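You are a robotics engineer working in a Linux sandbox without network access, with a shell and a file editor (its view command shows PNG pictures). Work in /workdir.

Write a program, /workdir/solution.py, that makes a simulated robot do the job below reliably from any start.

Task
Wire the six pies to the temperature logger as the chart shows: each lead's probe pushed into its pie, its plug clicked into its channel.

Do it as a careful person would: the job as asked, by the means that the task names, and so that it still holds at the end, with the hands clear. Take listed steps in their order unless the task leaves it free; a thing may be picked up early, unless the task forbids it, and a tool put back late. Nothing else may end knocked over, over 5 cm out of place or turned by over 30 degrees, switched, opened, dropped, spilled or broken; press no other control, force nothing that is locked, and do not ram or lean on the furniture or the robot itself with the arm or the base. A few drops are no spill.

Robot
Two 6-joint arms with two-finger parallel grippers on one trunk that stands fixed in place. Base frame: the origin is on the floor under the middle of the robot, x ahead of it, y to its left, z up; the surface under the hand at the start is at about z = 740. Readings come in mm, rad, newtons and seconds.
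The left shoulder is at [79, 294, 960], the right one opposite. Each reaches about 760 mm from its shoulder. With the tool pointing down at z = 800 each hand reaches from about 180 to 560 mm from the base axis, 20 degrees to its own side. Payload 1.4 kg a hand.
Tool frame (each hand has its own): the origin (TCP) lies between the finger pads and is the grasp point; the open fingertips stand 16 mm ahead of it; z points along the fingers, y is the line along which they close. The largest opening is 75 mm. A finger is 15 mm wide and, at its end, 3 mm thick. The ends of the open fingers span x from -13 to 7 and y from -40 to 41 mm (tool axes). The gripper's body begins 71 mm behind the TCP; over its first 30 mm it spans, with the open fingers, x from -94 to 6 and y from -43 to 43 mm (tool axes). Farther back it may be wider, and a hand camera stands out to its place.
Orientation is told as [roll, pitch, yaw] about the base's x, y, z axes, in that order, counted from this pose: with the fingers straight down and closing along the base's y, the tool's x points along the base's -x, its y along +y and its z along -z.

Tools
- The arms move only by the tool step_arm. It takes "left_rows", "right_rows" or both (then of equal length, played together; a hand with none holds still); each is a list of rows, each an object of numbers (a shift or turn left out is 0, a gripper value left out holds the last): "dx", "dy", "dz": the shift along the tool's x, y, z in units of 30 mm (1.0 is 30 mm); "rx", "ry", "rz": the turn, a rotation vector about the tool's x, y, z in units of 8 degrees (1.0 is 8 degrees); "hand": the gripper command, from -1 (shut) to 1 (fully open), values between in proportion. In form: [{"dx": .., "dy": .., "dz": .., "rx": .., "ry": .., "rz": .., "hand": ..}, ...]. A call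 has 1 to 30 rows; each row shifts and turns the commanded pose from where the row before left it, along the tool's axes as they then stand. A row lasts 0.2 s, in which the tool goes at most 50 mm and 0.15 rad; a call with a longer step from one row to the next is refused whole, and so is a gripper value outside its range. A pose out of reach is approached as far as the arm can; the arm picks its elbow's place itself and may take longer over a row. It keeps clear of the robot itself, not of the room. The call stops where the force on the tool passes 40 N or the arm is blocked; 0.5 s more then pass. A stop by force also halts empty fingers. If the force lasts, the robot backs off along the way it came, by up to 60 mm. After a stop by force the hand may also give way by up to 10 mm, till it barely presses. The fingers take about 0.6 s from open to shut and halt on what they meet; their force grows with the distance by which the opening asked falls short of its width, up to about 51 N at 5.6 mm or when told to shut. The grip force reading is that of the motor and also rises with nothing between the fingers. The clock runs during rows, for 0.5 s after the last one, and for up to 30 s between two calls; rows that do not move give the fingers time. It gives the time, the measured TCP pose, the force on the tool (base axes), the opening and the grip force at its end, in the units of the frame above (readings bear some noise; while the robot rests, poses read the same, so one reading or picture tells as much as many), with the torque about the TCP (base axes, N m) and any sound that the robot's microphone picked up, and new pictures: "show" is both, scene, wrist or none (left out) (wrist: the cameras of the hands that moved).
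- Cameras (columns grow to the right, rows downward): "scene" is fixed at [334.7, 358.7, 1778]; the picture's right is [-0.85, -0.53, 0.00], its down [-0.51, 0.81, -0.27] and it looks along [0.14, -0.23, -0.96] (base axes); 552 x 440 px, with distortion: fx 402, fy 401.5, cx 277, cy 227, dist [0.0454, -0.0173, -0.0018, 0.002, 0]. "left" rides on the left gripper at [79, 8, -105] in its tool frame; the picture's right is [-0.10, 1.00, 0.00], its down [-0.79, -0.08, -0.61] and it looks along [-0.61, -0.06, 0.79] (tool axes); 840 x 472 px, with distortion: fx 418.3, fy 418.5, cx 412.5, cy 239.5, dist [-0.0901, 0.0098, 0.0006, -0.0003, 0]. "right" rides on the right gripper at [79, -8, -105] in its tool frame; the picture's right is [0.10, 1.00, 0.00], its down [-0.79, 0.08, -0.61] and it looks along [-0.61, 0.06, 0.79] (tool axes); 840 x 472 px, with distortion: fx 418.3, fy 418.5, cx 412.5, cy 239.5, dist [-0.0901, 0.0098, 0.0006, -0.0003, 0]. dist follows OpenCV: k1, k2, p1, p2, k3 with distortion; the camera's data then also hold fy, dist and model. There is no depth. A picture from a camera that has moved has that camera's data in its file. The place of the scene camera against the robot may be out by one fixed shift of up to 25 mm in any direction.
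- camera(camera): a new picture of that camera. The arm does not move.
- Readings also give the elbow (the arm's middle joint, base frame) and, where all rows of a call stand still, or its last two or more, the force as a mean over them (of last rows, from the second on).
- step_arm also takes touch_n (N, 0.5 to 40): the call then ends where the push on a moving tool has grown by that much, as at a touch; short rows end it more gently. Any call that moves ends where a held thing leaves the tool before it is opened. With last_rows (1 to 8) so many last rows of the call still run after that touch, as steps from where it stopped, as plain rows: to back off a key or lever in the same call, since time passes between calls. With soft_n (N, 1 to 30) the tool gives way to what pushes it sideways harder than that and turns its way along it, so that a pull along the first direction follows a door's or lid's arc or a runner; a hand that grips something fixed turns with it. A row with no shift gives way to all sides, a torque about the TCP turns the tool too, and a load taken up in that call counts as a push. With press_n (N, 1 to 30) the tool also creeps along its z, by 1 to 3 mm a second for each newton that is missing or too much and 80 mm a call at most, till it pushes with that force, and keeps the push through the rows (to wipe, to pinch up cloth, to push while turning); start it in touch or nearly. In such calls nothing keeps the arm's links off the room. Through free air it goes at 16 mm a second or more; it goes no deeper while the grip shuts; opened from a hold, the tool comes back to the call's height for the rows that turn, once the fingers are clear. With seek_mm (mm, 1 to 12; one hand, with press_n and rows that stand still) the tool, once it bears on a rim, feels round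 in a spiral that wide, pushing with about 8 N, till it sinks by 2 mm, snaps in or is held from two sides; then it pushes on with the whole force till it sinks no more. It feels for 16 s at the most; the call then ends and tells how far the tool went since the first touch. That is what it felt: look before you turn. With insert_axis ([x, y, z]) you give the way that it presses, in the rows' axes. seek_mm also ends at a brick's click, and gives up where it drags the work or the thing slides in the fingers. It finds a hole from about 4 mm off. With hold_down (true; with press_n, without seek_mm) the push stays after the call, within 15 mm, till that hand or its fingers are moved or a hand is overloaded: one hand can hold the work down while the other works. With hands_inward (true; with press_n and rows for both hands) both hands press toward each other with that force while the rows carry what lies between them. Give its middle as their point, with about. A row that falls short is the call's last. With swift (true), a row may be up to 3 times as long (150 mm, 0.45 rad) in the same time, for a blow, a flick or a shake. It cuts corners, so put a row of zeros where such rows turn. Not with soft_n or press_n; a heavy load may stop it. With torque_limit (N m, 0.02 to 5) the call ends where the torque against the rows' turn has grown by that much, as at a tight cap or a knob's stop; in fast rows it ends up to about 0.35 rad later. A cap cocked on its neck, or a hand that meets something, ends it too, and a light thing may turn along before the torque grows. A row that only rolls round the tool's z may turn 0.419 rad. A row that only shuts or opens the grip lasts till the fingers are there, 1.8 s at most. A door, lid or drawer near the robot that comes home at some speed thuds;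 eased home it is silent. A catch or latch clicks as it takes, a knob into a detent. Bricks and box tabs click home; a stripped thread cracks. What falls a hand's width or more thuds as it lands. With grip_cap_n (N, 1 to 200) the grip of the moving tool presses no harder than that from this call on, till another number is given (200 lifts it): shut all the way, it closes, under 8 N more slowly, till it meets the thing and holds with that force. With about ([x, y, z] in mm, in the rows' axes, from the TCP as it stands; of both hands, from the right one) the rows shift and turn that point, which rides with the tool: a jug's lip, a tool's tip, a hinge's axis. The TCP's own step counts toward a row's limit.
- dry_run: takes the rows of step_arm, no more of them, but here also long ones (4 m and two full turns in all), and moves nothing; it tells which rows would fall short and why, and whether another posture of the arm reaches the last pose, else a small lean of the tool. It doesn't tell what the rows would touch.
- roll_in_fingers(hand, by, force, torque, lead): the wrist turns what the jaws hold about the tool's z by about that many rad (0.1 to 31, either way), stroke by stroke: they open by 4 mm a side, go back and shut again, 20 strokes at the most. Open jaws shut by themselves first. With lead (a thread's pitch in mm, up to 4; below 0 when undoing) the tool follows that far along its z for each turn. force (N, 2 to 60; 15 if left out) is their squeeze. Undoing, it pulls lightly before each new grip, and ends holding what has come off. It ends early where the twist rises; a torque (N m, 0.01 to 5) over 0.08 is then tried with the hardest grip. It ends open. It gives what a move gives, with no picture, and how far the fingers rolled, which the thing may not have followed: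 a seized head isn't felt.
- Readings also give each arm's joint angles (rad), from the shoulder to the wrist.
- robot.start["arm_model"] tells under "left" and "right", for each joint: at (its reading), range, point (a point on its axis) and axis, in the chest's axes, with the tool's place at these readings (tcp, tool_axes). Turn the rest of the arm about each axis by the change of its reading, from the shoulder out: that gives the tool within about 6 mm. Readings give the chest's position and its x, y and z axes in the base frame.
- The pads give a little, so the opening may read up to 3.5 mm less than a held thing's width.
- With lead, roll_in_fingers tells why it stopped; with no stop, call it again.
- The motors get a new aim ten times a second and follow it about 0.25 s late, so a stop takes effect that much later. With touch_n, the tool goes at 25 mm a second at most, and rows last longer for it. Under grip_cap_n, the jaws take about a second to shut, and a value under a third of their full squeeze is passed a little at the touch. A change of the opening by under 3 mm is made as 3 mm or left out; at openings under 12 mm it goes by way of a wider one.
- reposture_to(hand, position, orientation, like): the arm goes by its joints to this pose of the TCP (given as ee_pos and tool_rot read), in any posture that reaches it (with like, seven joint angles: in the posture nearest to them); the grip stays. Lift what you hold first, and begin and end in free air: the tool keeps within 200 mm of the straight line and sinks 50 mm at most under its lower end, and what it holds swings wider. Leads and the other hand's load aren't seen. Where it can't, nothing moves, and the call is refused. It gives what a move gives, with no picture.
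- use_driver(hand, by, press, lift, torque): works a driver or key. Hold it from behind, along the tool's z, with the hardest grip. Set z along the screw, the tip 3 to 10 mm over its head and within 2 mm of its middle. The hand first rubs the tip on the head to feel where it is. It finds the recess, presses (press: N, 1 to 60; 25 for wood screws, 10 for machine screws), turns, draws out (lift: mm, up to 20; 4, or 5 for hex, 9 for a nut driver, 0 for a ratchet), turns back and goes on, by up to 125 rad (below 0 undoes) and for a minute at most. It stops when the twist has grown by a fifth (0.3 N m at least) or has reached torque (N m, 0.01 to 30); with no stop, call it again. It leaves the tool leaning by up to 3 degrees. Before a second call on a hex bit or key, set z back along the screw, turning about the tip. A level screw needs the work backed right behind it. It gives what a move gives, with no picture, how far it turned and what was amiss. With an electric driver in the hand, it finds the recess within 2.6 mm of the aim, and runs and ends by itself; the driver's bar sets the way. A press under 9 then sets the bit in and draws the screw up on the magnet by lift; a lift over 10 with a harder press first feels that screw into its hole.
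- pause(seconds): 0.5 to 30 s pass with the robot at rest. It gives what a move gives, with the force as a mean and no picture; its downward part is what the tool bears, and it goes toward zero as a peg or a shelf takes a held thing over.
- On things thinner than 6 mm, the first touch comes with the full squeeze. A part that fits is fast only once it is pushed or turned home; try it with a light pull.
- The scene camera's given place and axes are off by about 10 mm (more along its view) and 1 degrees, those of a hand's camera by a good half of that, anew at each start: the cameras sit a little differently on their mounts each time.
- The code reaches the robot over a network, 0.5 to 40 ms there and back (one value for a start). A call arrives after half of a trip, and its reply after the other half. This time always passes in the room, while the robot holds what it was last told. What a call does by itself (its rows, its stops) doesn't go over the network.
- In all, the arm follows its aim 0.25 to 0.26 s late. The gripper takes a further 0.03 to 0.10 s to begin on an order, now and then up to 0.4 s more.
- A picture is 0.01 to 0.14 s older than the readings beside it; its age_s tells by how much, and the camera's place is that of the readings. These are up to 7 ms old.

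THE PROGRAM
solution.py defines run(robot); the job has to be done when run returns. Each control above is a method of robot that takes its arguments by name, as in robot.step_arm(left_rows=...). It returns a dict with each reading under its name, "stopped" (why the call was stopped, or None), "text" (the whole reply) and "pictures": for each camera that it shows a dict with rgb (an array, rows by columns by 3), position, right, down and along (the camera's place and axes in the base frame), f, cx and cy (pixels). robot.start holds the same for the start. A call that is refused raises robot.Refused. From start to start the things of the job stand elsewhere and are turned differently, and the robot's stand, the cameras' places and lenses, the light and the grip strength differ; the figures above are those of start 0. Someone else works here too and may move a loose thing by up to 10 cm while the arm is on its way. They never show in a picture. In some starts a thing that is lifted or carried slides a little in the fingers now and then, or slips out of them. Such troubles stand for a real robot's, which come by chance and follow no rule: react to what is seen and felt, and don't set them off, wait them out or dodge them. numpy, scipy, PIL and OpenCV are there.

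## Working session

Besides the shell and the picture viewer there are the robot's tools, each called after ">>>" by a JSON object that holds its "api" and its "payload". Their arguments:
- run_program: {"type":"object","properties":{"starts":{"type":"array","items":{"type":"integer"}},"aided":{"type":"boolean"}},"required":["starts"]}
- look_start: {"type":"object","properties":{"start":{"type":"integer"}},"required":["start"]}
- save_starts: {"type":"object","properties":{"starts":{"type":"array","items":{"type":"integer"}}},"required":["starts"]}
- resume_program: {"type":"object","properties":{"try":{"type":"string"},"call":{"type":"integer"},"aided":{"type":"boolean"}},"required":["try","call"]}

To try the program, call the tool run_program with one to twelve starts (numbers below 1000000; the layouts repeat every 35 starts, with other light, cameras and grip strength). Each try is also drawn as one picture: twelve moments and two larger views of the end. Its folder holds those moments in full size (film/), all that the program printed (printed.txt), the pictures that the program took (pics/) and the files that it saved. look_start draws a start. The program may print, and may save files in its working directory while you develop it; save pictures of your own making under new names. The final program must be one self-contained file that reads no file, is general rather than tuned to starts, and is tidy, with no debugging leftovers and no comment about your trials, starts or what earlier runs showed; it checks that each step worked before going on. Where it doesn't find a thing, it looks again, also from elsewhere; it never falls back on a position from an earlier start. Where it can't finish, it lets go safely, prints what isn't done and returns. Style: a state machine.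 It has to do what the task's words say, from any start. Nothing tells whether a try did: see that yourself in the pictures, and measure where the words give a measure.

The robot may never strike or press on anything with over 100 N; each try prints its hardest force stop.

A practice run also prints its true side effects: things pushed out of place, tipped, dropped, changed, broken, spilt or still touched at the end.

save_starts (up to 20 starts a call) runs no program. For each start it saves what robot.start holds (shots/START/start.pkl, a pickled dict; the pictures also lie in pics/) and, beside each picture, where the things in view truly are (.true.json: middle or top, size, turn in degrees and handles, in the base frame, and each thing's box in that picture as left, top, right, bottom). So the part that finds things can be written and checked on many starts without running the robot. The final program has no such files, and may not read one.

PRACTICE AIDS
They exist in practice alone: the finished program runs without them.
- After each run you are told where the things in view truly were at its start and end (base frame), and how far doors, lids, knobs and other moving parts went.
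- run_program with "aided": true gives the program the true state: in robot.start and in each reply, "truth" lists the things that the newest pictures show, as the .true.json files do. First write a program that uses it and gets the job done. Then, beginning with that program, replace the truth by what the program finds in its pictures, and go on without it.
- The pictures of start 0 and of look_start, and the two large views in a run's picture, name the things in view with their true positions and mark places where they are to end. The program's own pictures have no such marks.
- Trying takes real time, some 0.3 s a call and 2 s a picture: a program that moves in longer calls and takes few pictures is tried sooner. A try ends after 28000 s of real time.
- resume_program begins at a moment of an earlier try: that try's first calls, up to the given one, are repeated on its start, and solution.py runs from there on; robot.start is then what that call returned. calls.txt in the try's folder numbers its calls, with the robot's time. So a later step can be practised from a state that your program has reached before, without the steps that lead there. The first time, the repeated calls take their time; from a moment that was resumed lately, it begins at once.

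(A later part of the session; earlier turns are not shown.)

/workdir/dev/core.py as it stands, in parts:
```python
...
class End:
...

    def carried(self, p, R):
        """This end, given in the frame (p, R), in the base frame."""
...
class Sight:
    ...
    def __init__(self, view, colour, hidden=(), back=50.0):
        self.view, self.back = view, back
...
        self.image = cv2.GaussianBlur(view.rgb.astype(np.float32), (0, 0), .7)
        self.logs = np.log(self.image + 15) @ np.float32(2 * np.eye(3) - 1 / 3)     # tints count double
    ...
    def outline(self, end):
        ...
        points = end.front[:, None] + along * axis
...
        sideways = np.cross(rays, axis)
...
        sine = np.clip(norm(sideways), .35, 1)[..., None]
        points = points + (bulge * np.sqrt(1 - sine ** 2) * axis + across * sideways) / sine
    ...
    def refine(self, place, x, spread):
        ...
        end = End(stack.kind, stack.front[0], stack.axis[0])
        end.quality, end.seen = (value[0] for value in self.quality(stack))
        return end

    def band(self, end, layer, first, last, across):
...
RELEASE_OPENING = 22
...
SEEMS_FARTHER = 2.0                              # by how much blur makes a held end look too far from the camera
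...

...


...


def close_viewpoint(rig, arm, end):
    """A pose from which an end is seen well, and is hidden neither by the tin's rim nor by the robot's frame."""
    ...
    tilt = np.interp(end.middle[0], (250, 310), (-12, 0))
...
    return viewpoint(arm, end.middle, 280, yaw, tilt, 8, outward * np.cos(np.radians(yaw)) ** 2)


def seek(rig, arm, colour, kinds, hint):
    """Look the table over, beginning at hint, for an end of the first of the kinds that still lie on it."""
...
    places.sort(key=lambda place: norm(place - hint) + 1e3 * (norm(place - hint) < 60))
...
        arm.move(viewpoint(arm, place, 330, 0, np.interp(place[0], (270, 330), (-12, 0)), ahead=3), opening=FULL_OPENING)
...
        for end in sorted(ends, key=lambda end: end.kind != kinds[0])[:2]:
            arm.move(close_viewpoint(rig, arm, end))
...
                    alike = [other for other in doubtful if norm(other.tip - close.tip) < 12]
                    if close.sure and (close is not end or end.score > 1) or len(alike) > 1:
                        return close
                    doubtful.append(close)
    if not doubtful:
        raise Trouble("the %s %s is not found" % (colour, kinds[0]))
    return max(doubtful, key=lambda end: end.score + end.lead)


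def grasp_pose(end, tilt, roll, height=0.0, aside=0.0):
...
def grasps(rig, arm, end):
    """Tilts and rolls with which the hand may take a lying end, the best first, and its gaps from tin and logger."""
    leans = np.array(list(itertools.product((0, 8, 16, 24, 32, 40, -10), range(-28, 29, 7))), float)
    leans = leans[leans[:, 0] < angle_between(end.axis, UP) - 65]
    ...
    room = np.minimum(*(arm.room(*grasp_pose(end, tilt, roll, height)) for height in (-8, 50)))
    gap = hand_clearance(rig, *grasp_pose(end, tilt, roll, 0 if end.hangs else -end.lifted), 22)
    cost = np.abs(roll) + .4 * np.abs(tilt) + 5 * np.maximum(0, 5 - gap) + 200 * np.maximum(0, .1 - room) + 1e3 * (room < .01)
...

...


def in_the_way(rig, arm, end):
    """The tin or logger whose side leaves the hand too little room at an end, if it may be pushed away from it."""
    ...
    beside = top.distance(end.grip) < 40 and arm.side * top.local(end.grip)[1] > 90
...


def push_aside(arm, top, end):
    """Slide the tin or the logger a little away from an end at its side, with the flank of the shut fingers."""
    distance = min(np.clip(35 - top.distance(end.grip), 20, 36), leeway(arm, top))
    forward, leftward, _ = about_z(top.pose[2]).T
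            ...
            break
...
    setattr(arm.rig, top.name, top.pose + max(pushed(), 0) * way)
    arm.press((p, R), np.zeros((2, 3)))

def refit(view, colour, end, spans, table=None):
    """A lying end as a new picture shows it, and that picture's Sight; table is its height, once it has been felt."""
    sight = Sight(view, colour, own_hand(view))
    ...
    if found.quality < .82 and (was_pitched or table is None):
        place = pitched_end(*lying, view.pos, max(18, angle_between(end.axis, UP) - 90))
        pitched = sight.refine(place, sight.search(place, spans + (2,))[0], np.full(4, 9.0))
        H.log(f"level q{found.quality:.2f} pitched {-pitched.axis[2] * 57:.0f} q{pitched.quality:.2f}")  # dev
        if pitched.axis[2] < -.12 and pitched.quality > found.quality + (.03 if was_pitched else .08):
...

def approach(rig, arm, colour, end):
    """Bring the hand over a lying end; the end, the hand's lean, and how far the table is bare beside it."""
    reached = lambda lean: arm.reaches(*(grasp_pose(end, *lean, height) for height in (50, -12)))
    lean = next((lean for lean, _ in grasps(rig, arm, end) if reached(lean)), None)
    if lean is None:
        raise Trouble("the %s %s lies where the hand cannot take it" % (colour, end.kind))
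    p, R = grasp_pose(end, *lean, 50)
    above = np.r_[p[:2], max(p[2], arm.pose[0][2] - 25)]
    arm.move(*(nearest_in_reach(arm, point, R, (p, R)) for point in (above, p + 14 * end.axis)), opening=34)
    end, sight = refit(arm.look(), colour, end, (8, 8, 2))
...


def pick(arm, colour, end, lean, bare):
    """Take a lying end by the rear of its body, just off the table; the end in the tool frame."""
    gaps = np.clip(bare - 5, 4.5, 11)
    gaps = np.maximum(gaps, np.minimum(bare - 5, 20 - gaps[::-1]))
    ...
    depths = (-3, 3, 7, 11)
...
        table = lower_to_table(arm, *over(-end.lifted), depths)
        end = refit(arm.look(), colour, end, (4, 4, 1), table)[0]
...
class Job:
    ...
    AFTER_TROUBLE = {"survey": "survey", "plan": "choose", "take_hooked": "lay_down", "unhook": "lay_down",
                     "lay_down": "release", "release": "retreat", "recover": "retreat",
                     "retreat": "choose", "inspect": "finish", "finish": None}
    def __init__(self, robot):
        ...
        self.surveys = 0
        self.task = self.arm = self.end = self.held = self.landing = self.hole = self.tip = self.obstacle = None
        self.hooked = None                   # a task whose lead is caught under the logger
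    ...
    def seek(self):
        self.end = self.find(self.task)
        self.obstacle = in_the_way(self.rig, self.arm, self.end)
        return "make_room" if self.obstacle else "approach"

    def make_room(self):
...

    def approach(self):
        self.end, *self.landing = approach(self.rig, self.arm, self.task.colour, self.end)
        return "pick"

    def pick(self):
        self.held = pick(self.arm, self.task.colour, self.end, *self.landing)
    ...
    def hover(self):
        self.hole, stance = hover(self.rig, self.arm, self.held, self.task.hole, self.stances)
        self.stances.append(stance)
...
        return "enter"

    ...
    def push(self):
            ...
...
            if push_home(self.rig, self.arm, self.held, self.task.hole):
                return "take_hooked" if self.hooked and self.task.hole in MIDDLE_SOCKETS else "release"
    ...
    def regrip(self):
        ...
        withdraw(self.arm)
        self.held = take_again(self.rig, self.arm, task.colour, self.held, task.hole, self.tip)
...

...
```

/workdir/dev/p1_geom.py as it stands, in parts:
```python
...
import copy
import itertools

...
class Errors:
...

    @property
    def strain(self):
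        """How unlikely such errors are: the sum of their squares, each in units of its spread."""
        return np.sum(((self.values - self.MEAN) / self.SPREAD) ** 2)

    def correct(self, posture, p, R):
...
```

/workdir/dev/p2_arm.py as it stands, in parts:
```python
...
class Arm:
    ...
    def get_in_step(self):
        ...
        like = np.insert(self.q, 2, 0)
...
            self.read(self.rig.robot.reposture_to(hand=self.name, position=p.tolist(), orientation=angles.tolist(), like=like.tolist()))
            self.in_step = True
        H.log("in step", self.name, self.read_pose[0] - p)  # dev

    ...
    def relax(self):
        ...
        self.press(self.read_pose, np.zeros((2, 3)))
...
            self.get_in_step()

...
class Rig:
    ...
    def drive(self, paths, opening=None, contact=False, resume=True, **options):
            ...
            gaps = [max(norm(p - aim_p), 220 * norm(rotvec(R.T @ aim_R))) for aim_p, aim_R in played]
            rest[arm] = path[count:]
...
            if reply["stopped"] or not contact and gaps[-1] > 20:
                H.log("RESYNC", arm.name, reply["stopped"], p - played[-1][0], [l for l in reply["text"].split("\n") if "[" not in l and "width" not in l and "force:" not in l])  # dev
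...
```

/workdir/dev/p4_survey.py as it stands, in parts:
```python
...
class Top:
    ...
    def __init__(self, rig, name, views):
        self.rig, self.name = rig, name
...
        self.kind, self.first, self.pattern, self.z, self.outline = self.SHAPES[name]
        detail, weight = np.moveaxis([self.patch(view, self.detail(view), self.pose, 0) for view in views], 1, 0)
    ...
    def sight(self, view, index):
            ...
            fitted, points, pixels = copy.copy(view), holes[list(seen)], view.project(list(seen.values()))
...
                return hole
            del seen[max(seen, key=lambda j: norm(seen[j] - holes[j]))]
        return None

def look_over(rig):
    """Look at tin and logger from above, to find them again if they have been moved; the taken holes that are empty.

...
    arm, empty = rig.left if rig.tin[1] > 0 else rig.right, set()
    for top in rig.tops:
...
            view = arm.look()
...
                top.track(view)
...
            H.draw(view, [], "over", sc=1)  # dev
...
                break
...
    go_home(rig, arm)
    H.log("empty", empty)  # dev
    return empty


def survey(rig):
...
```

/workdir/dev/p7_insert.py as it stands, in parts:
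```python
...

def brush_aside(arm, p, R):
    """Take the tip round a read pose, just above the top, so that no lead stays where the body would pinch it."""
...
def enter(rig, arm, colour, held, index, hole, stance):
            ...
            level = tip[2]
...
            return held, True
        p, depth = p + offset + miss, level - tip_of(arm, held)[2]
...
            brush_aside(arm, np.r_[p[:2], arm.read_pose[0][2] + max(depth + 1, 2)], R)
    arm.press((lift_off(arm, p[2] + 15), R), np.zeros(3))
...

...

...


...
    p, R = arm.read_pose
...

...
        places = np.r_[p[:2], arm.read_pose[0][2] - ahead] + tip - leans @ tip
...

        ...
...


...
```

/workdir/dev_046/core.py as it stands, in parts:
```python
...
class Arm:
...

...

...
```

View /workdir/tmp/m.png

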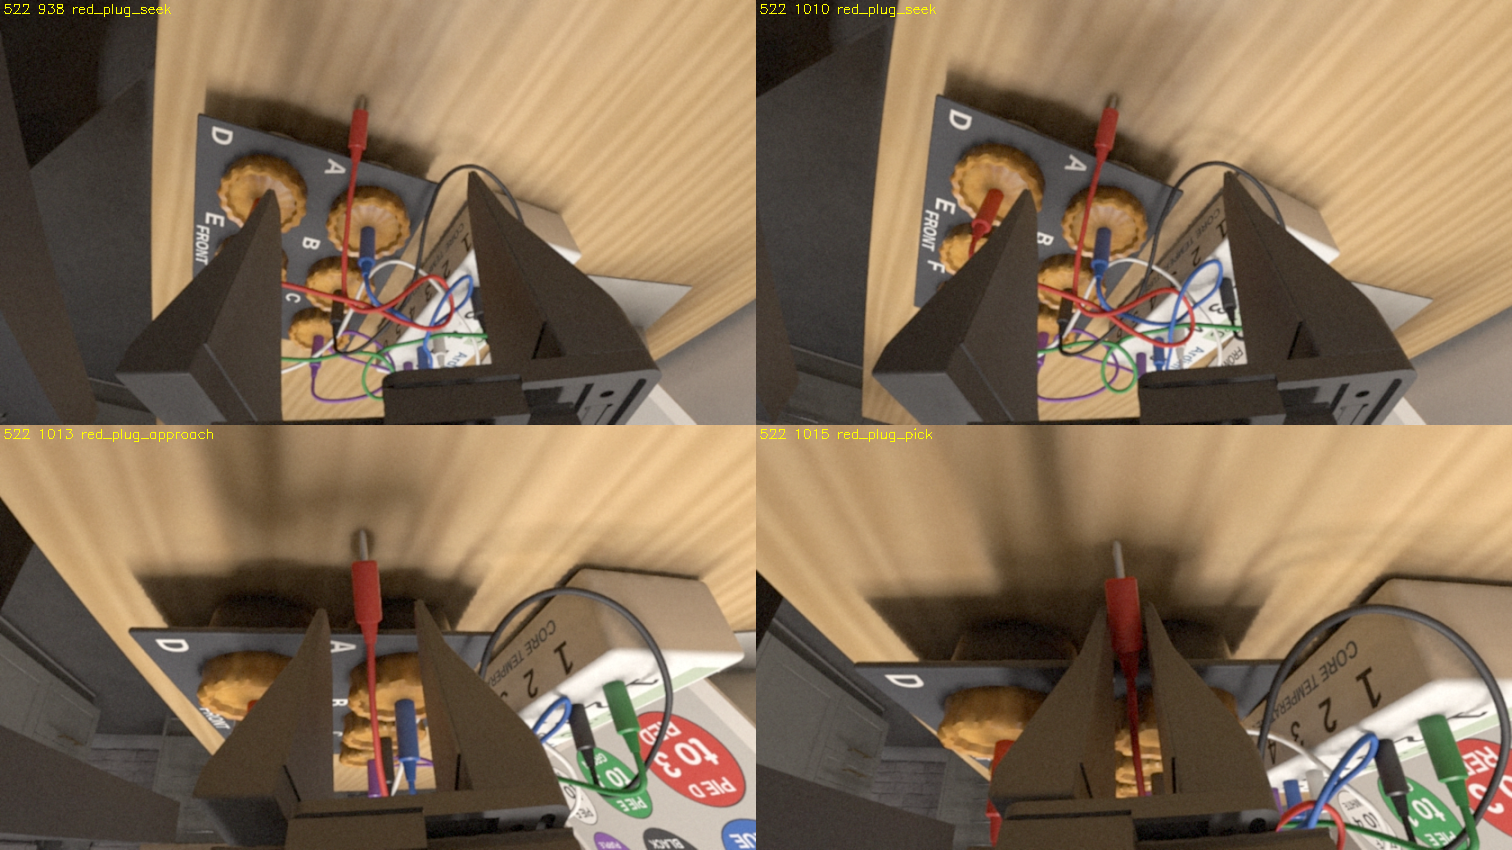

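```bash
cd /workdir && cp -r dev dev_046 2>/dev/null; python3 - <<'E'
import sys; sys.path.insert(0,'/workdir/dev')
from sub import *
# 1 white outline
sub('p3','        self.view, self.back = view, back\n','        self.view, self.back = view, back\n        self.pale = colour == "white"        # its shaded end face is as dim as the table, so only its side shows\n',
 '''        sideways = np.cross(unit(points - self.view.pos), axis)
        sine =''','''        rays = unit(points - self.view.pos)
        sideways = np.cross(rays, axis)
        if self.pale:
            bulge = np.where(np.sum(rays * axis, -1, keepdims=True) < 0, -np.abs(bulge), bulge)
        sine =''',
 '''    def carried(self, p, R):''','''    @property
    def hangs(self):
        return self.lifted > 15

    def carried(self, p, R):''')
# 2b in step
sub('p2','''        self.read(self.rig.robot.reposture_to(hand=self.name, position=p.tolist(), orientation=angles.tolist(), like=like.tolist()))
        self.in_step = True
''','''        with contextlib.suppress(self.rig.robot.Refused):
            self.read(self.rig.robot.reposture_to(hand=self.name, position=p.tolist(), orientation=angles.tolist(), like=like.tolist()))
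            self.in_step = True
''',
 '        if norm(self.force) > 10:\n','        if norm(self.force) > 10 or not self.in_step:\n',
 '''            rest[arm] = path[count:]
''','''            rest[arm] = path[count:]
            arm.in_step &= arm.name + " hand out of reach" not in reply["text"]
''')
sub('p1','import copy\n','import contextlib\nimport copy\n')
# 3, 7, 8
sub('p4','''            if self.rig.fit_view(fitted, points, pixels, (2.5, .7)) < 1.5:
                return view.pos + view.R @ ((holes[k] - fitted.pos) @ fitted.R)
''','''            misfit = self.rig.fit_view(fitted, points, pixels, (2.5, .7))
            hole = view.pos + view.R @ ((holes[k] - fitted.pos) @ fitted.R)
            if misfit < 1.5 and abs(hole[2] - self.z) < 6:
                return hole
''',
 '''        self.pushed = 0.0                    # how far it has been pushed to the left to make room
''','''        self.first_place, self.pushes = self.pose[:2].copy(), 0
''')
fn('p4','look_over','''
def look_over(rig):
    """Look at tin and logger from above, to find them again if they have been moved; the taken holes that are empty.

    From straight above, a dark end can pass for a hole, so an empty one has to show from two sides."""
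    arm, empty = rig.left if rig.tin[1] > 0 else rig.right, set()
    for top in rig.tops:
        suspects = set(range(6))
        for distance, outward in ((320, 0), (260, 22)):
            arm.move(viewpoint(arm, np.r_[top.pose[:2], top.z], distance, -10 * arm.side, 0, 8, outward), opening=0)
            view = arm.look()
            if not outward:
                top.track(view)
            suspects &= set(top.holes_seen(view, top.pose, taken=True, within=5))
            H.draw(view, [], "over", sc=1)  # dev
            if not suspects:
                break
        empty |= {top.first + k for k in suspects}
    go_home(rig, arm)
    H.log("empty", empty)  # dev
    return empty
''')
# 6, 7, 9
sub('p5','MOST_PUSHED = 36                                 # how far the tin or the logger may be slid to make room','MOST_PUSHED = 33                                 # how far from its place the tin or the logger may be slid to make room',
 '''    outward = np.interp(min(top.distance(end.middle) for top in rig.tops), (-15, 30), (45, 0))
''','''    outward = np.interp(off_the_tops(rig, end), (-15, 30), (45, 0))
''',
 '''def close_viewpoint(rig, arm, end):''','''def off_the_tops(rig, end):
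    return min(top.distance(end.middle) for top in rig.tops)


def credible(rig, end):
    """Whether an end is too clear to be a shadow or a corner; these abound at the tin and the logger."""
    quality, filled = (.62, .92) if off_the_tops(rig, end) < 5 else (.4, .7)
    return end.score > .7 and end.quality > quality and end.filled > filled


def close_viewpoint(rig, arm, end):''',
 '(0, 8, 16, 24, 32, -10)','(0, 8, 16, 24, 32, 40, -10)',
 '*grasp_pose(end, tilt, roll, -end.lifted), 22)','*grasp_pose(end, tilt, roll, 0 if end.hangs else -end.lifted), 22)',
 '''    if beside and arm.side * top.pushed > 12 - MOST_PUSHED and all(gap < -2 for _, gap in grasps(rig, arm, end)):
        return top
    return None
''','''    may_go = top.pushes < 3 and leeway(arm, top) > 10 and not end.hangs
    return top if beside and may_go and all(gap < -2 for _, gap in grasps(rig, arm, end)) else None
''',
 '''def in_the_way(rig, arm, end):''','''def leeway(arm, top):
    """How much farther the tin or the logger may be slid away from an arm's side."""
    ahead, leftward, _ = top.local(np.r_[top.first_place, 0])
    return np.sqrt(max(MOST_PUSHED ** 2 - ahead ** 2, 0)) - arm.side * leftward


def in_the_way(rig, arm, end):''',
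 'np.clip(35 - top.distance(end.grip), 20, MOST_PUSHED + min(arm.side * top.pushed, 0))','min(np.clip(35 - top.distance(end.grip), 20, 36), leeway(arm, top))',
 '    top.pushed -= arm.side * max(pushed(), 12)\n','    top.pushes += 1\n',
 '''    return end, lean, bare_beside(sight, end)''','''    return end, lean, np.full(2, 18.0) if end.hangs else bare_beside(sight, end)''',
 '    for again in (True, True, False):\n','    for again in () if end.hangs else (True, True, False):\n')
fn('p5','seek','''
def seek(rig, arm, colour, kinds, hint):
    """Look the table over, beginning at hint, for an end of the first of the kinds that still lie on it."""
    near, *places = (np.array([x, rig.tin[1] + arm.side * y, AXIS_Z]) for x, y in
                     ((280, 260), (370, 220), (380, 340), (490, 270), (470, 420), (300, 420), (250, 180), (540, 180)))
    places.sort(key=lambda place: norm(place - hint) + 1e3 * (norm(place - hint) < 60))
    doubtful, decoys = [], []
    for count, place in enumerate([hint, places[0], near, places[1], hint, near] + places):
        arm.move(viewpoint(arm, place, 330, 0, np.interp(place[0], (270, 330), (-12, 0)), ahead=3), opening=FULL_OPENING)
        ends = ends_in_view(rig, arm, colour, kinds, place, (200, 250), count > 3)
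        ends = [end for end in ends if end.kind == kinds[0] or not end.sure]
        ends = [end for end in ends if credible(rig, end) or sum(norm(end.middle - decoy) < 25 for decoy in decoys) < 2]
        for end in sorted(ends, key=lambda end: end.kind != kinds[0])[:2]:
            arm.move(close_viewpoint(rig, arm, end))
            closer = ends_in_view(rig, arm, colour, kinds, end.middle, (75, 75), count > 3 or off_the_tops(rig, end) < 30)
            decoys.append(end.middle)
            for close in [close for close in closer if credible(rig, close)] or [end] * int(credible(rig, end)):
                if close.kind == kinds[0]:
                    alike = [other for other in doubtful if norm(other.tip - close.tip) < 12]
                    if close.sure and (close is not end or end.score > 1) or len(alike) > 1:
                        return close
                    doubtful.append(close)
    if not doubtful:
        raise Trouble("the %s %s is not found" % (colour, kinds[0]))
    return max(doubtful, key=lambda end: end.score + end.lead)
''')
# 5
import re
f='/workdir/dev/p7_insert.py'; s=open(f).read()
a=s.index('def lead_beside'); b=s.index('def brush_aside'); open(f,'w').write(s[:a]+s[b:])
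sub('p7','''        crowded = count < 2 and lead_beside(view, colour, held)
''','',
 '        elif not crowded and works_in(arm, held, level, miss):','        elif (count or held.kind == "probe" and level - tip[2] > 4) and works_in(arm, held, level, miss):',
 '''        if crowded or count == 0 and rig.standing and depth < 3:
            H.log("brush", crowded, f"{depth:.1f}")  # dev
''','''        if count == 0:
            H.log("brush", f"{depth:.1f}")  # dev
''',
 '''def take_again(rig, arm, colour, held, index):
    """Grip an end that stands part of the way in its hole; the end in the tool frame."""''','''def take_again(rig, arm, colour, held, index, tip):
    """Grip an end that stands part of the way in its hole; the end in the tool frame, or None if it is not there."""''',
 '    stance, tip = choose_stance(rig, arm, held, index, []), rig.holes[index] - 9 * UP\n','    stance = choose_stance(rig, arm, held, index, [])\n',
 '''                raise Trouble("the %s %s does not stand in its hole" % (colour, held.kind))
''','''                return None
''')
fn('p7','push_home','''
def strokes(kind, far_to_go):
    """The pushes that take an end home: force, and for each row a lean, its direction and a share of sideways force.

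    Leaning takes a binding end through the line of its hole. While it has far to go, that is done gently
    and a little at a time, for the tool lurches aside if it sinks far at once."""
    for force in (12, 16, 20) if kind == "plug" else (8, 12, 16, 20):
        yield (force,)
        for lean, way in itertools.product((3, 5, 7), range(180, 540, 60)):
            if kind == "probe" and force in (12, 16) and far_to_go():
                yield force - 1, (lean, lean), way
    sway, row = np.r_[.5, np.ones(14), .5, 0], np.arange(17)
    for force in (20, 24, 28, 32):
        yield force, 2.5 * sway, 75 * row, .25 * sway[:, None] * about_z(30 * row - 90)[..., 0]


def push_home(rig, arm, held, index):
    """Push an entered end down, harder and harder, until it snaps in and once more; whether it did."""
    p, R = arm.read_pose
    tip, axes = R @ held.tip, about_z(heading(np.cross(R[:, 1], UP)))
    to_go = lambda: held.carried(*arm.pose).front[2] - rig.holes[index, 2]

    def press(force, lean=(0, 0, 0), way=0, sideways=np.zeros(3), ahead=2):
        leans = rot(np.radians(lean)[:, None] * about_z(way)[..., 0] @ axes.T)
        places = np.r_[p[:2], arm.read_pose[0][2] - ahead] + tip - leans @ tip
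        reply = arm.press((places, leans @ R), -force * (UP + sideways @ axes.T), held.tip)
        H.log("press", force, f"depth {PIN_LENGTH[held.kind] - to_go():.1f}", arm.read_pose[0] - p, arm.force, len(lean), reply["stopped"], rig.snapped, *(lean[0], way) if len(lean) == 2 else ())  # dev
        return holding(arm) and not reply["stopped"] and norm((arm.read_pose[0] - places[-1])[:2]) < 7 + force / 4

    for force, *sway in strokes(held.kind, lambda: to_go() > 14):
        if not press(force, *sway):
            break
        if rig.snapped:
            press(min(force + 4, max(force, 24)))
            break
    if holding(arm):
        if force > 12 and arm.force[2] > force / 2:
            press(force / 2, ahead=0)
        press(4, ahead=0)
    arm.relax()
    return rig.snapped
''')
sub('p8','push_home(self.rig, self.arm, self.held)','push_home(self.rig, self.arm, self.held, self.task.hole)',
 '"lay_down": "release", "regrip": "retreat", "release"','"lay_down": "release", "release"',
 'self.landing = self.hole = self.obstacle = None','self.landing = self.hole = self.tip = self.obstacle = None',
 '''        self.stances.append(stance)
''','''        self.stances.append(stance)
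        self.tip = self.hole - 9 * UP        # where the end is looked for if it leaves the fingers
''',
 '''        for _ in range(3):
            if push_home''','''        for _ in range(3):
            self.tip = tip_of(self.arm, self.held)
            if push_home''',
 '''take_again(self.rig, self.arm, task.colour, self.held, task.hole)
        return "push"''','''take_again(self.rig, self.arm, task.colour, self.held, task.hole, self.tip)
        return "push" if self.held else "retreat"''')
E
python3 dev/build.py
cat > dev/t68.py <<'E'
import sys; sys.path.insert(0,'/workdir/dev')
from ev import *
H.log=print; H.draw=lambda *a,**k:None
Z=[]
for f in glob.glob('runs/04[06]_*/ck/*_enter.pkl'):
    j=pickle.load(open(f,'rb')); Z.append(j.hole[2]-j.rig.holes[j.task.hole][2])
print(np.percentile(Z,[0,1,5,50,95,99,100]))
for run,ns in (('046_start522',[(1010,1013,1015),(1042,1045,1047),(1074,1077,1079)]),('040_start487',[(1205,1208,1210),(1229,1232,1234)])):
    vs={v.n:v for v in views(run)}
    for a,b,c in ns:
        j=pickle.load(open(glob.glob(f'runs/{run}/ck/{a}_*approach.pkl')[0],'rb')); print('truth',j.rig.robot.truth['red plug'])
        v=load(vs[a]); e=lying_ends(Sight(v,'red',own_hand(v)),('plug',),j.end.middle,(75,75),True)[0]
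        print(e.middle,e.grip,np.degrees(np.arcsin(-e.axis[2])),e.quality,e.lifted); grasps(j.rig,j.arm,e)
        for n,sp in ((b,(8,8,2)),(c,(3,3,1))):
            e=refit(load(vs[n]),'red',e,sp)[0]; print('   ->',e.middle,e.grip,np.degrees(np.arcsin(-e.axis[2])).round(),e.quality)
E
python3 dev/t68.py
```

```text
[-7.3 -2.8 -1.5 -0.1  1.1  2.  13.1]
truth {'name': 'red plug', 'centre': [386.0, 140.0, 760.0], 'size': [12.0, 12.0, 52.0], 'yaw': 31.0, 'tilt': 40, 'foot_top_z': [735.0, 785.0]}
[382.6 148.4 752.3] [385.5 139.  756.3] 22.55935236157806 0.7918860260883551 10.447880881291049
grasp plan [8. 0.] gap -12 room 0.75 cost 90
level q0.59 pitched 23 q0.66
refit [ 2.  -8.4  0.5] -77.1 q0.66 seen1.00
   -> [384.6 140.  752.8] [386.8 130.5 757. ] 24.0 0.6568784930391439
level q0.61 pitched 39 q0.85
refit [-1.2  6.7  7.6] -75.3 q0.85 seen0.94
   -> [383.5 146.7 760.3] [385.4 139.3 767.6] 43.0 0.848291680441184
truth {'name': 'red plug', 'centre': [387.0, 140.0, 760.0], 'size': [12.0, 12.0, 52.0], 'yaw': 31.0, 'tilt': 41, 'foot_top_z': [735.0, 785.0]}
[384.3 146.6 749.1] [387.3 136.8 751.6] 14.051763698601418 0.8104525995569124 5.747734066317831
grasp plan [8. 0.] gap -14 room 0.75 cost 96
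level q0.61 pitched 6 q0.55
refit [  3.7 -11.5  -3.2] -66.1 q0.61 seen1.00
   -> [387.9 135.  745.9] [392.2 125.3 745.9] -0.0 0.6076428440550045
level q0.62 pitched 5 q0.61
refit [ 0.8 -1.   0. ] -72.3 q0.62 seen1.00
   -> [388.8 134.1 745.9] [392.  124.  745.9] -0.0 0.6243985705652806
truth {'name': 'red plug', 'centre': [387.0, 139.0, 760.0], 'size': [12.0, 12.0, 52.0], 'yaw': 32.0, 'tilt': 40, 'foot_top_z': [735.0, 785.0]}
[384.  146.2 748.6] [387.  136.3 750.8] 11.869393627814963 0.7910398051284113 4.892479557855468
grasp plan [32.  0.] gap -12 room 0.70 cost 97
level q0.59 pitched 18 q0.44
refit [  2.4 -11.4  -2.7] -80.4 q0.59 seen1.00
   -> [386.5 134.8 745.9] [388.2 124.4 745.9] -0.0 0.5871671643079556
level q0.65 pitched 7 q0.64
refit [ 0.  -2.6  0. ] -76.5 q0.65 seen1.00
   -> [386.5 132.2 745.9] [389.  121.9 745.9] -0.0 0.6486095866877282
truth {'name': 'red plug', 'centre': [382.0, 178.0, 757.0], 'size': [12.0, 12.0, 52.0], 'yaw': 154.0, 'tilt': 50, 'foot_top_z': [734.0, 781.0]}
[375.1 186.4 756.2] [378.  177.9 761.8] 31.968513273233686 0.8006018609632011 15.91559422060694
grasp plan [40. 14.] gap 4 room 0.75 cost 33
level q0.59 pitched 41 q0.91
refit [0.7 4.2 4.9] -72.6 q0.91 seen1.00
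   -> [375.8 190.5 761.1] [378.1 183.5 768.7] 46.0 0.9123913307877249
level q0.59 pitched 38 q0.93
refit [ 1.2 -3.6 -1.1] -71.5 q0.93 seen1.00
   -> [377.  186.9 760. ] [379.5 179.5 767.2] 42.0 0.9308468274878648
truth {'name': 'red plug', 'centre': [387.0, 178.0, 757.0], 'size': [12.0, 12.0, 52.0], 'yaw': 151.0, 'tilt': 50, 'foot_top_z': [734.0, 781.0]}
[380.6 187.8 757.4] [382.7 179.3 763.4] 34.93391503657405 0.8030722008039536 17.523712663711386
grasp plan [40.  7.] gap 5 room 0.73 cost 23
level q0.59 pitched 40 q0.88
refit [0.1 2.8 3.6] -76.5 q0.88 seen1.00
   -> [380.7 190.6 760.9] [382.4 183.3 768.4] 45.0 0.8775795594111809
level q0.57 pitched 40 q0.93
refit [-0.8 -3.9  0. ] -72.8 q0.93 seen0.99
   -> [379.9 186.7 761. ] [382.1 179.6 768.5] 45.0 0.9253181345392766
```

```bash
cd /workdir && python3 - <<'E'
import sys; sys.path.insert(0,'/workdir/dev')
from sub import *
sub('p5','''        place = pitched_end(*lying, view.pos, max(18, angle_between(end.axis, UP) - 90))
        pitched = sight.refine(place, sight.search(place, spans + (2,))[0], np.full(4, 9.0))
''','''        pitch, steps = (33, 4) if afresh else (max(18, angle_between(end.axis, UP) - 90), 2)
        place = pitched_end(*lying, view.pos, pitch)
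        pitched = sight.refine(place, sight.search(place, spans + (steps,))[0], np.full(4, 9.0))
''',
'''def refit(view, colour, end, spans, table=None):
    """A lying end as a new picture shows it, and that picture's Sight; table is its height, once it has been felt."""''',
'''def refit(view, colour, end, spans, table=None, afresh=False):
    """A lying end as a new picture shows it, and that picture's Sight.

    table is the table's height, once it has been felt; afresh says that the end may have any pitch."""''')
fn('p5','approach','''
def approach(rig, arm, colour, end):
    """Bring the hand over a lying end; the end, the hand's lean, and how far the table is bare beside it."""
    for _ in range(2):
        reached = lambda lean: arm.reaches(*(grasp_pose(end, *lean, height) for height in (50, -12)))
        lean = next((lean for lean, _ in grasps(rig, arm, end) if reached(lean)), None)
        if lean is None:
            raise Trouble("the %s %s lies where the hand cannot take it" % (colour, end.kind))
        (p, R), lifted = grasp_pose(end, *lean, 50), end.lifted
        above = np.r_[p[:2], max(p[2], arm.pose[0][2] - 25)]
        arm.move(*(nearest_in_reach(arm, point, R, (p, R)) for point in (above, p + 14 * end.axis)), opening=34)
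        end, sight = refit(arm.look(), colour, end, (8, 8, 2), afresh=True)
        if not end.hangs or end.lifted < lifted + 6:
            break
    return end, lean, np.full(2, 18.0) if end.hangs else bare_beside(sight, end)
''')
sub('p8','''        self.obstacle = in_the_way(self.rig, self.arm, self.end)
        return "make_room" if self.obstacle else "approach"
''','''        return "approach"

    def approach(self):
        rig, arm = self.rig, self.arm
        if grasps(rig, arm, self.end) or not in_the_way(rig, arm, self.end):
            self.end, *self.landing = approach(rig, arm, self.task.colour, self.end)
        self.obstacle = in_the_way(rig, arm, self.end)
        return "make_room" if self.obstacle else "pick"
''','''    def approach(self):
        self.end, *self.landing = approach(self.rig, self.arm, self.task.colour, self.end)
        return "pick"

''','')
E
python3 dev/build.py
cat > dev/t69.py <<'E'
import sys,re; sys.path.insert(0,'/workdir/dev')
from ev import *
H.log=lambda *a:None; H.draw=lambda *a,**k:None
def one(run):
    out=[]
    cks=sorted((int(f.split('/')[-1].split('_')[0]),f) for f in glob.glob(f'runs/{run}/ck/*approach.pkl'))
    for v in views(run):
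        if not v.tag.endswith('approach'): continue
        j=pickle.load(open([f for n,f in cks if n<v.n][-1],'rb')); c=j.task.colour; load(v)
        t=[t for t in v.truth or [] if t['name']==f'{c} {j.task.kind}']; t0=time.process_time()
        try: es=[refit(v,c,j.end,(8,8,2),afresh=a)[0] for a in (False,True)]
        except Trouble: continue
        ps=[round(np.degrees(np.arcsin(-e.axis[2]))) for e in es]; tp=90-t[0]['tilt'] if t else None
        if any(ps) or tp and tp>12: out.append((run[-3:],v.n,v.tag[:-9],'true',tp,'est',ps,[round(float(e.quality),2) for e in es],round(time.process_time()-t0,1)))
    return out
from multiprocessing import Pool
for r in sum(Pool(2).map(one,[r[5:] for r in sorted(glob.glob('runs/04[06]_*'))]),[]): print(*r)
E
time python3 dev/t69.py
```

```text
455 155 black_plug true 16 est [0, 0] [0.83, 0.83] 0.1
455 307 white_plug true 9 est [7, 7] [0.91, 0.91] 0.6
455 839 blue_plug true 13 est [0, 0] [0.92, 0.92] 0.1
459 153 black_plug true 17 est [0, 0] [0.74, 0.74] 0.5
459 1095 red_plug true 18 est [0, 0] [0.85, 0.85] 0.1
461 151 black_plug true 14 est [0, 0] [0.83, 0.83] 0.1
461 808 blue_plug true 22 est [20, 21] [0.88, 0.88] 0.6
465 301 white_plug true 17 est [19, 19] [0.93, 0.93] 0.6
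467 773 blue_plug true 14 est [0, 0] [0.93, 0.93] 0.1
468 217 white_probe true 16 est [14, 13] [0.84, 0.84] 0.5
468 775 blue_plug true 13 est [0, 0] [0.93, 0.93] 0.1
474 319 white_plug true 9 est [9, 9] [0.92, 0.92] 0.6
474 1065 red_plug true 13 est [0, 0] [0.93, 0.93] 0.1
483 149 black_plug true 18 est [0, 0] [0.77, 0.77] 0.6
483 308 white_plug true 11 est [11, 11] [0.88, 0.88] 0.6
486 304 white_plug true 14 est [15, 15] [0.92, 0.92] 0.6
487 474 white_probe true 8 est [8, 8] [0.83, 0.83] 0.6
487 1208 red_plug true 40 est [0, 46] [0.59, 0.89] 0.6
487 1232 red_plug true 40 est [0, 47] [0.58, 0.83] 0.6
487 1256 red_plug true 41 est [0, 51] [0.57, 0.79] 0.6
489 149 black_plug true 14 est [0, 0] [0.74, 0.74] 0.6
491 790 blue_plug true 16 est [0, 0] [0.92, 0.92] 0.1
492 160 black_plug true 15 est [0, 0] [0.81, 0.81] 0.5
494 1004 red_plug true 19 est [0, 0] [0.87, 0.87] 0.1
497 967 blue_plug true 13 est [0, 0] [0.9, 0.9] 0.1
511 166 black_plug true 18 est [0, 0] [0.84, 0.84] 0.1
516 314 white_plug true 8 est [12, 12] [0.85, 0.85] 0.6
516 950 red_plug true 13 est [0, 0] [0.89, 0.89] 0.1
519 154 black_plug true 14 est [0, 0] [0.71, 0.71] 0.5
522 1013 red_plug true 50 est [0, 0] [0.48, 0.48] 0.6
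522 1045 red_plug true 49 est [0, 58] [0.43, 0.55] 0.5
522 1077 red_plug true 50 est [0, 0] [0.45, 0.45] 0.6
522 1109 red_plug true 43 est [36, 37] [0.91, 0.91] 0.5
real	0m49.668s
user	1m27.114s
sys	0m9.232s
```

```bash
cd /workdir && python3 - <<'E'
import sys; sys.path.insert(0,'/workdir/dev')
from sub import *
sub('p3','''        end.quality, end.seen = (value[0] for value in self.quality(stack))
''','''        end.quality, end.seen = (value[0] for value in self.quality(stack))
        end.eye = self.view.pos
''')
sub('p5','''        pitch, steps = (33, 4) if afresh else (max(18, angle_between(end.axis, UP) - 90), 2)
        place = pitched_end(*lying, view.pos, pitch)
        pitched = sight.refine(place, sight.search(place, spans + (steps,))[0], np.full(4, 9.0))
''','''        if afresh:
            ray = end.middle - end.eye
            place = pitched_end(end.kind, end.eye + ray * (AXIS_Z - end.eye[2]) / ray[2], heading(end.axis), end.eye, 33)
        else:
            place = pitched_end(*lying, view.pos, max(18, angle_between(end.axis, UP) - 90))
        pitched = sight.refine(place, sight.search(place, spans + (4 if afresh else 2,))[0], np.full(4, 9.0))
''')
E
python3 dev/build.py
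python3 - <<'E'
s=open('/workdir/dev/t69.py').read()
s=s.replace("        if not v.tag.endswith('approach'): continue\n","        if not v.tag.endswith('approach'): eye=v.pos; continue\n").replace("load(v)\n","load(v); j.end.eye=eye\n").replace("if any(ps) or tp and tp>12:","if any(ps) or tp and tp>25:")
open('/workdir/dev/t69.py','w').write(s)
E
python3 dev/t69.py
```

```text
455 307 white_plug true 9 est [7, 7] [0.91, 0.91] 0.6
461 808 blue_plug true 22 est [20, 21] [0.88, 0.88] 0.6
465 301 white_plug true 17 est [19, 19] [0.93, 0.93] 0.6
468 217 white_probe true 16 est [14, 13] [0.84, 0.84] 0.6
474 319 white_plug true 9 est [9, 9] [0.92, 0.92] 0.6
483 308 white_plug true 11 est [11, 11] [0.88, 0.89] 0.6
486 304 white_plug true 14 est [15, 15] [0.92, 0.92] 0.6
487 474 white_probe true 8 est [8, 8] [0.83, 0.83] 0.6
487 1208 red_plug true 40 est [0, 46] [0.59, 0.91] 0.6
487 1232 red_plug true 40 est [0, 45] [0.58, 0.88] 0.6
487 1256 red_plug true 41 est [0, 48] [0.57, 0.87] 0.6
516 314 white_plug true 8 est [12, 12] [0.85, 0.84] 0.6
522 1013 red_plug true 50 est [0, 55] [0.48, 0.93] 0.5
522 1045 red_plug true 49 est [0, 55] [0.43, 0.9] 0.5
522 1077 red_plug true 50 est [0, 55] [0.45, 0.91] 0.6
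522 1109 red_plug true 43 est [36, 37] [0.91, 0.91] 0.6
```

```bash
cd /workdir && python3 dev/build.py final && wc solution.py && grep -n "H\.\|harness" solution.py | head
```

```text
  2262  14538 110607 solution.py
716:GRIP_TO_FRONT = {kind: length - 3.2 for kind, length in BODY_LENGTH.items()}
```

>>> {"api": "run_program", "payload": {"starts": [530,533]}}

```text
start 530: the program ran to its end; ended at 913 s after 1002 calls; force stops 0; side effects: none; picture: runs/053_start530/film.png
truly, at the start (base frame, mm): red lead middle [557.0, 320.0, 743.0]; red probe middle [450.0, 402.0, 746.0], turned -119.0 degrees; red plug middle [437.0, 365.0, 746.0], turned -119.0 degrees; blue lead middle [498.0, 238.0, 743.0]; blue probe middle [380.0, 301.0, 746.0], turned -110.0 degrees; blue plug middle [373.0, 264.0, 746.0], turned -110.0 degrees; green lead middle [440.0, 161.0, 743.0]; green probe middle [309.0, 191.0, 746.0], turned -94.0 degrees; green plug middle [312.0, 152.0, 746.0], turned -94.0 degrees; black lead middle [576.0, -204.0, 743.0]; black probe middle [442.0, -206.0, 746.0], turned -81.0 degrees; black plug middle [454.0, -243.0, 746.0], turned -81.0 degrees; white lead middle [571.0, -337.0, 743.0]; white probe middle [443.0, -298.0, 746.0], turned -98.0 degrees; white plug middle [443.0, -336.0, 746.0], turned -98.0 degrees; purple lead middle [514.0, -440.0, 743.0]
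truly, at the end (base frame, mm): red lead middle [460.0, 28.0, 835.0]; red plug middle [520.0, -19.0, 807.0], turned -20.0 degrees; blue lead middle [504.0, -21.0, 831.0]; blue probe middle [429.0, 61.0, 798.0], turned -112.0 degrees; blue plug middle [519.0, -91.0, 807.0], turned -136.0 degrees; green lead middle [451.0, 57.0, 821.0]; green probe middle [340.0, -13.0, 798.0], turned -149.0 degrees; green plug middle [521.0, 53.0, 807.0], turned -100.0 degrees; black lead middle [496.0, 58.0, 814.0]; black probe middle [422.0, -20.0, 798.0], turned -62.0 degrees; black plug middle [521.0, 17.0, 807.0], turned -37.0 degrees; white lead middle [449.0, -24.0, 829.0]; white probe middle [333.0, -94.0, 798.0], turned -58.0 degrees; white plug middle [520.0, -55.0, 807.0], turned -13.0 degrees; purple lead middle [480.0, -108.0, 823.0]; purple probe middle [414.0, -102.0, 798.0], turned -105.0 degrees
all six pies are wired

start 533: the program ran to its end; ended at 1022 s after 1112 calls; force stops 0; side effects: none; picture: runs/053_start533/film.png
truly, at the start (base frame, mm): red lead middle [516.0, 541.0, 743.0]; red probe middle [382.0, 555.0, 746.0], turned -88.0 degrees; red plug middle [390.0, 517.0, 746.0], turned -88.0 degrees; blue lead middle [413.0, 394.0, 744.0]; blue probe middle [282.0, 396.0, 746.0], turned 85.0 degrees; blue plug middle [296.0, 354.0, 746.0], turned 108.0 degrees; green lead middle [418.0, 320.0, 743.0]; green probe middle [288.0, 296.0, 746.0], turned -74.0 degrees; green plug middle [300.0, 270.0, 746.0], turned -75.0 degrees; black lead middle [528.0, -141.0, 743.0]; black probe middle [399.0, -105.0, 746.0], turned -97.0 degrees; black plug middle [400.0, -144.0, 746.0], turned -97.0 degrees; white lead middle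 [490.0, -244.0, 743.0]; white probe middle [361.0, -207.0, 746.0], turned -97.0 degrees; white plug middle [362.0, -246.0, 746.0], turned -98.0 degrees; purple lead middle [471.0, -331.0, 743.0]
truly, at the end (base frame, mm): red lead middle [415.0, 108.0, 843.0]; red probe middle [290.0, 147.0, 798.0], turned -118.0 degrees; red plug middle [477.0, 72.0, 807.0], turned 6.0 degrees; blue lead middle [435.0, 74.0, 820.0]; blue probe middle [372.0, 143.0, 798.0], turned 44.0 degrees; blue plug middle [471.0, 0.0, 807.0], turned -122.0 degrees; green lead middle [408.0, 119.0, 824.0]; green probe middle [286.0, 65.0, 798.0], turned 152.0 degrees; green plug middle [483.0, 143.0, 810.0], turned -126.0 degrees; black lead middle [480.0, 114.0, 819.0]; black probe middle [368.0, 61.0, 798.0], turned -21.0 degrees; black plug middle [480.0, 107.0, 807.0], turned -66.0 degrees; white lead middle [395.0, 59.0, 829.0]; white probe middle [282.0, -17.0, 798.0], turned -21.0 degrees; white plug middle [474.0, 36.0, 807.0], turned 27.0 degrees; purple lead middle [426.0, -20.0, 822.0]
lift: the black plug sits too near the edge of the pads
all six pies are wired
```

```bash
cd /workdir; ls runs/053_start533 runs/053_start533/film; ls runs/053_start533/pics | grep png | wc -l; grep -n -i "snap" runs/053_start533/calls.txt | head -20; head -5 runs/053_start533/calls.txt
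```

```text
runs/053_start533:
calls.txt
film
film.png
pics
printed.txt
solution.py

runs/053_start533/film:
00_0s.png
01_34s.png
02_70s.png
03_124s.png
04_175s.png
05_244s.png
06_338s.png
07_467s.png
08_605s.png
09_748s.png
10_878s.png
11_1022s.png
262
1 2.0 s step_arm
2 2.7 s step_arm
3 2.7 s camera
4 2.7 s camera
5 4.0 s step_arm
```

View /workdir/runs/053_start533/film.png

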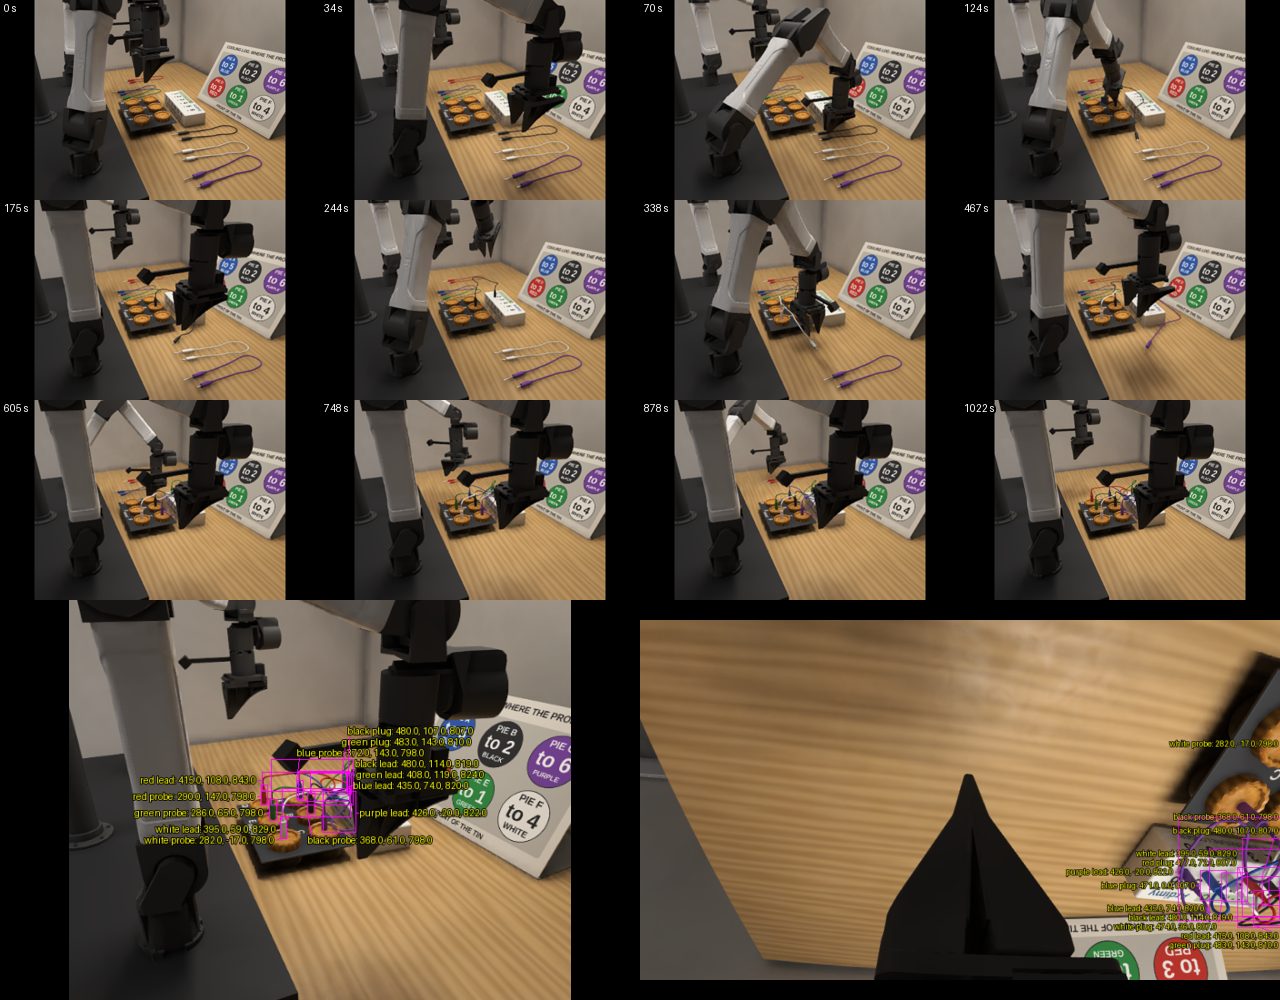

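```bash
cd /workdir && cat > dev/near.py <<'E'
# crops of the pictures of a run that look closely at a point: near.py RUN x y z [maxdist]
import sys,glob,json,cv2,numpy as np; sys.path.insert(0,'dev')
from core import *
run=sys.argv[1]; P=np.array(list(map(float,sys.argv[2:5]))); D=float(sys.argv[5]) if len(sys.argv)>5 else 190
ims=[]
for f in sorted(glob.glob(f'runs/{run}/pics/*t.json')):
    j=json.load(open(f))
    if norm(np.array(j['position'])-P)>D: continue
    j['rgb']=cv2.imread(f[:-4]+'png'); v=View(j); uv=v.project(P)
    if not v.inside(uv): continue
    im=cv2.copyMakeBorder(j['rgb'],95,95,95,95,0); x,y=uv.astype(int); im=cv2.resize(im[y:y+190,x:x+190],None,fx=1.6,fy=1.6,interpolation=cv2.INTER_CUBIC)
    im=(255*(im/255.)**.7).astype(np.uint8)[::-1,::-1].copy(); cv2.putText(im,f.split('/')[-1][:-5],(2,14),0,.5,(0,255,255),1); ims.append(im)
print(len(ims)); ims=ims[-15:]
while len(ims)%5: ims.append(ims[0]*0)
cv2.imwrite('tmp/m.png',np.vstack([np.hstack(ims[i:i+5]) for i in range(0,len(ims),5)]))
E
python3 dev/near.py 053_start533 483 143 797
```

```text
11
```

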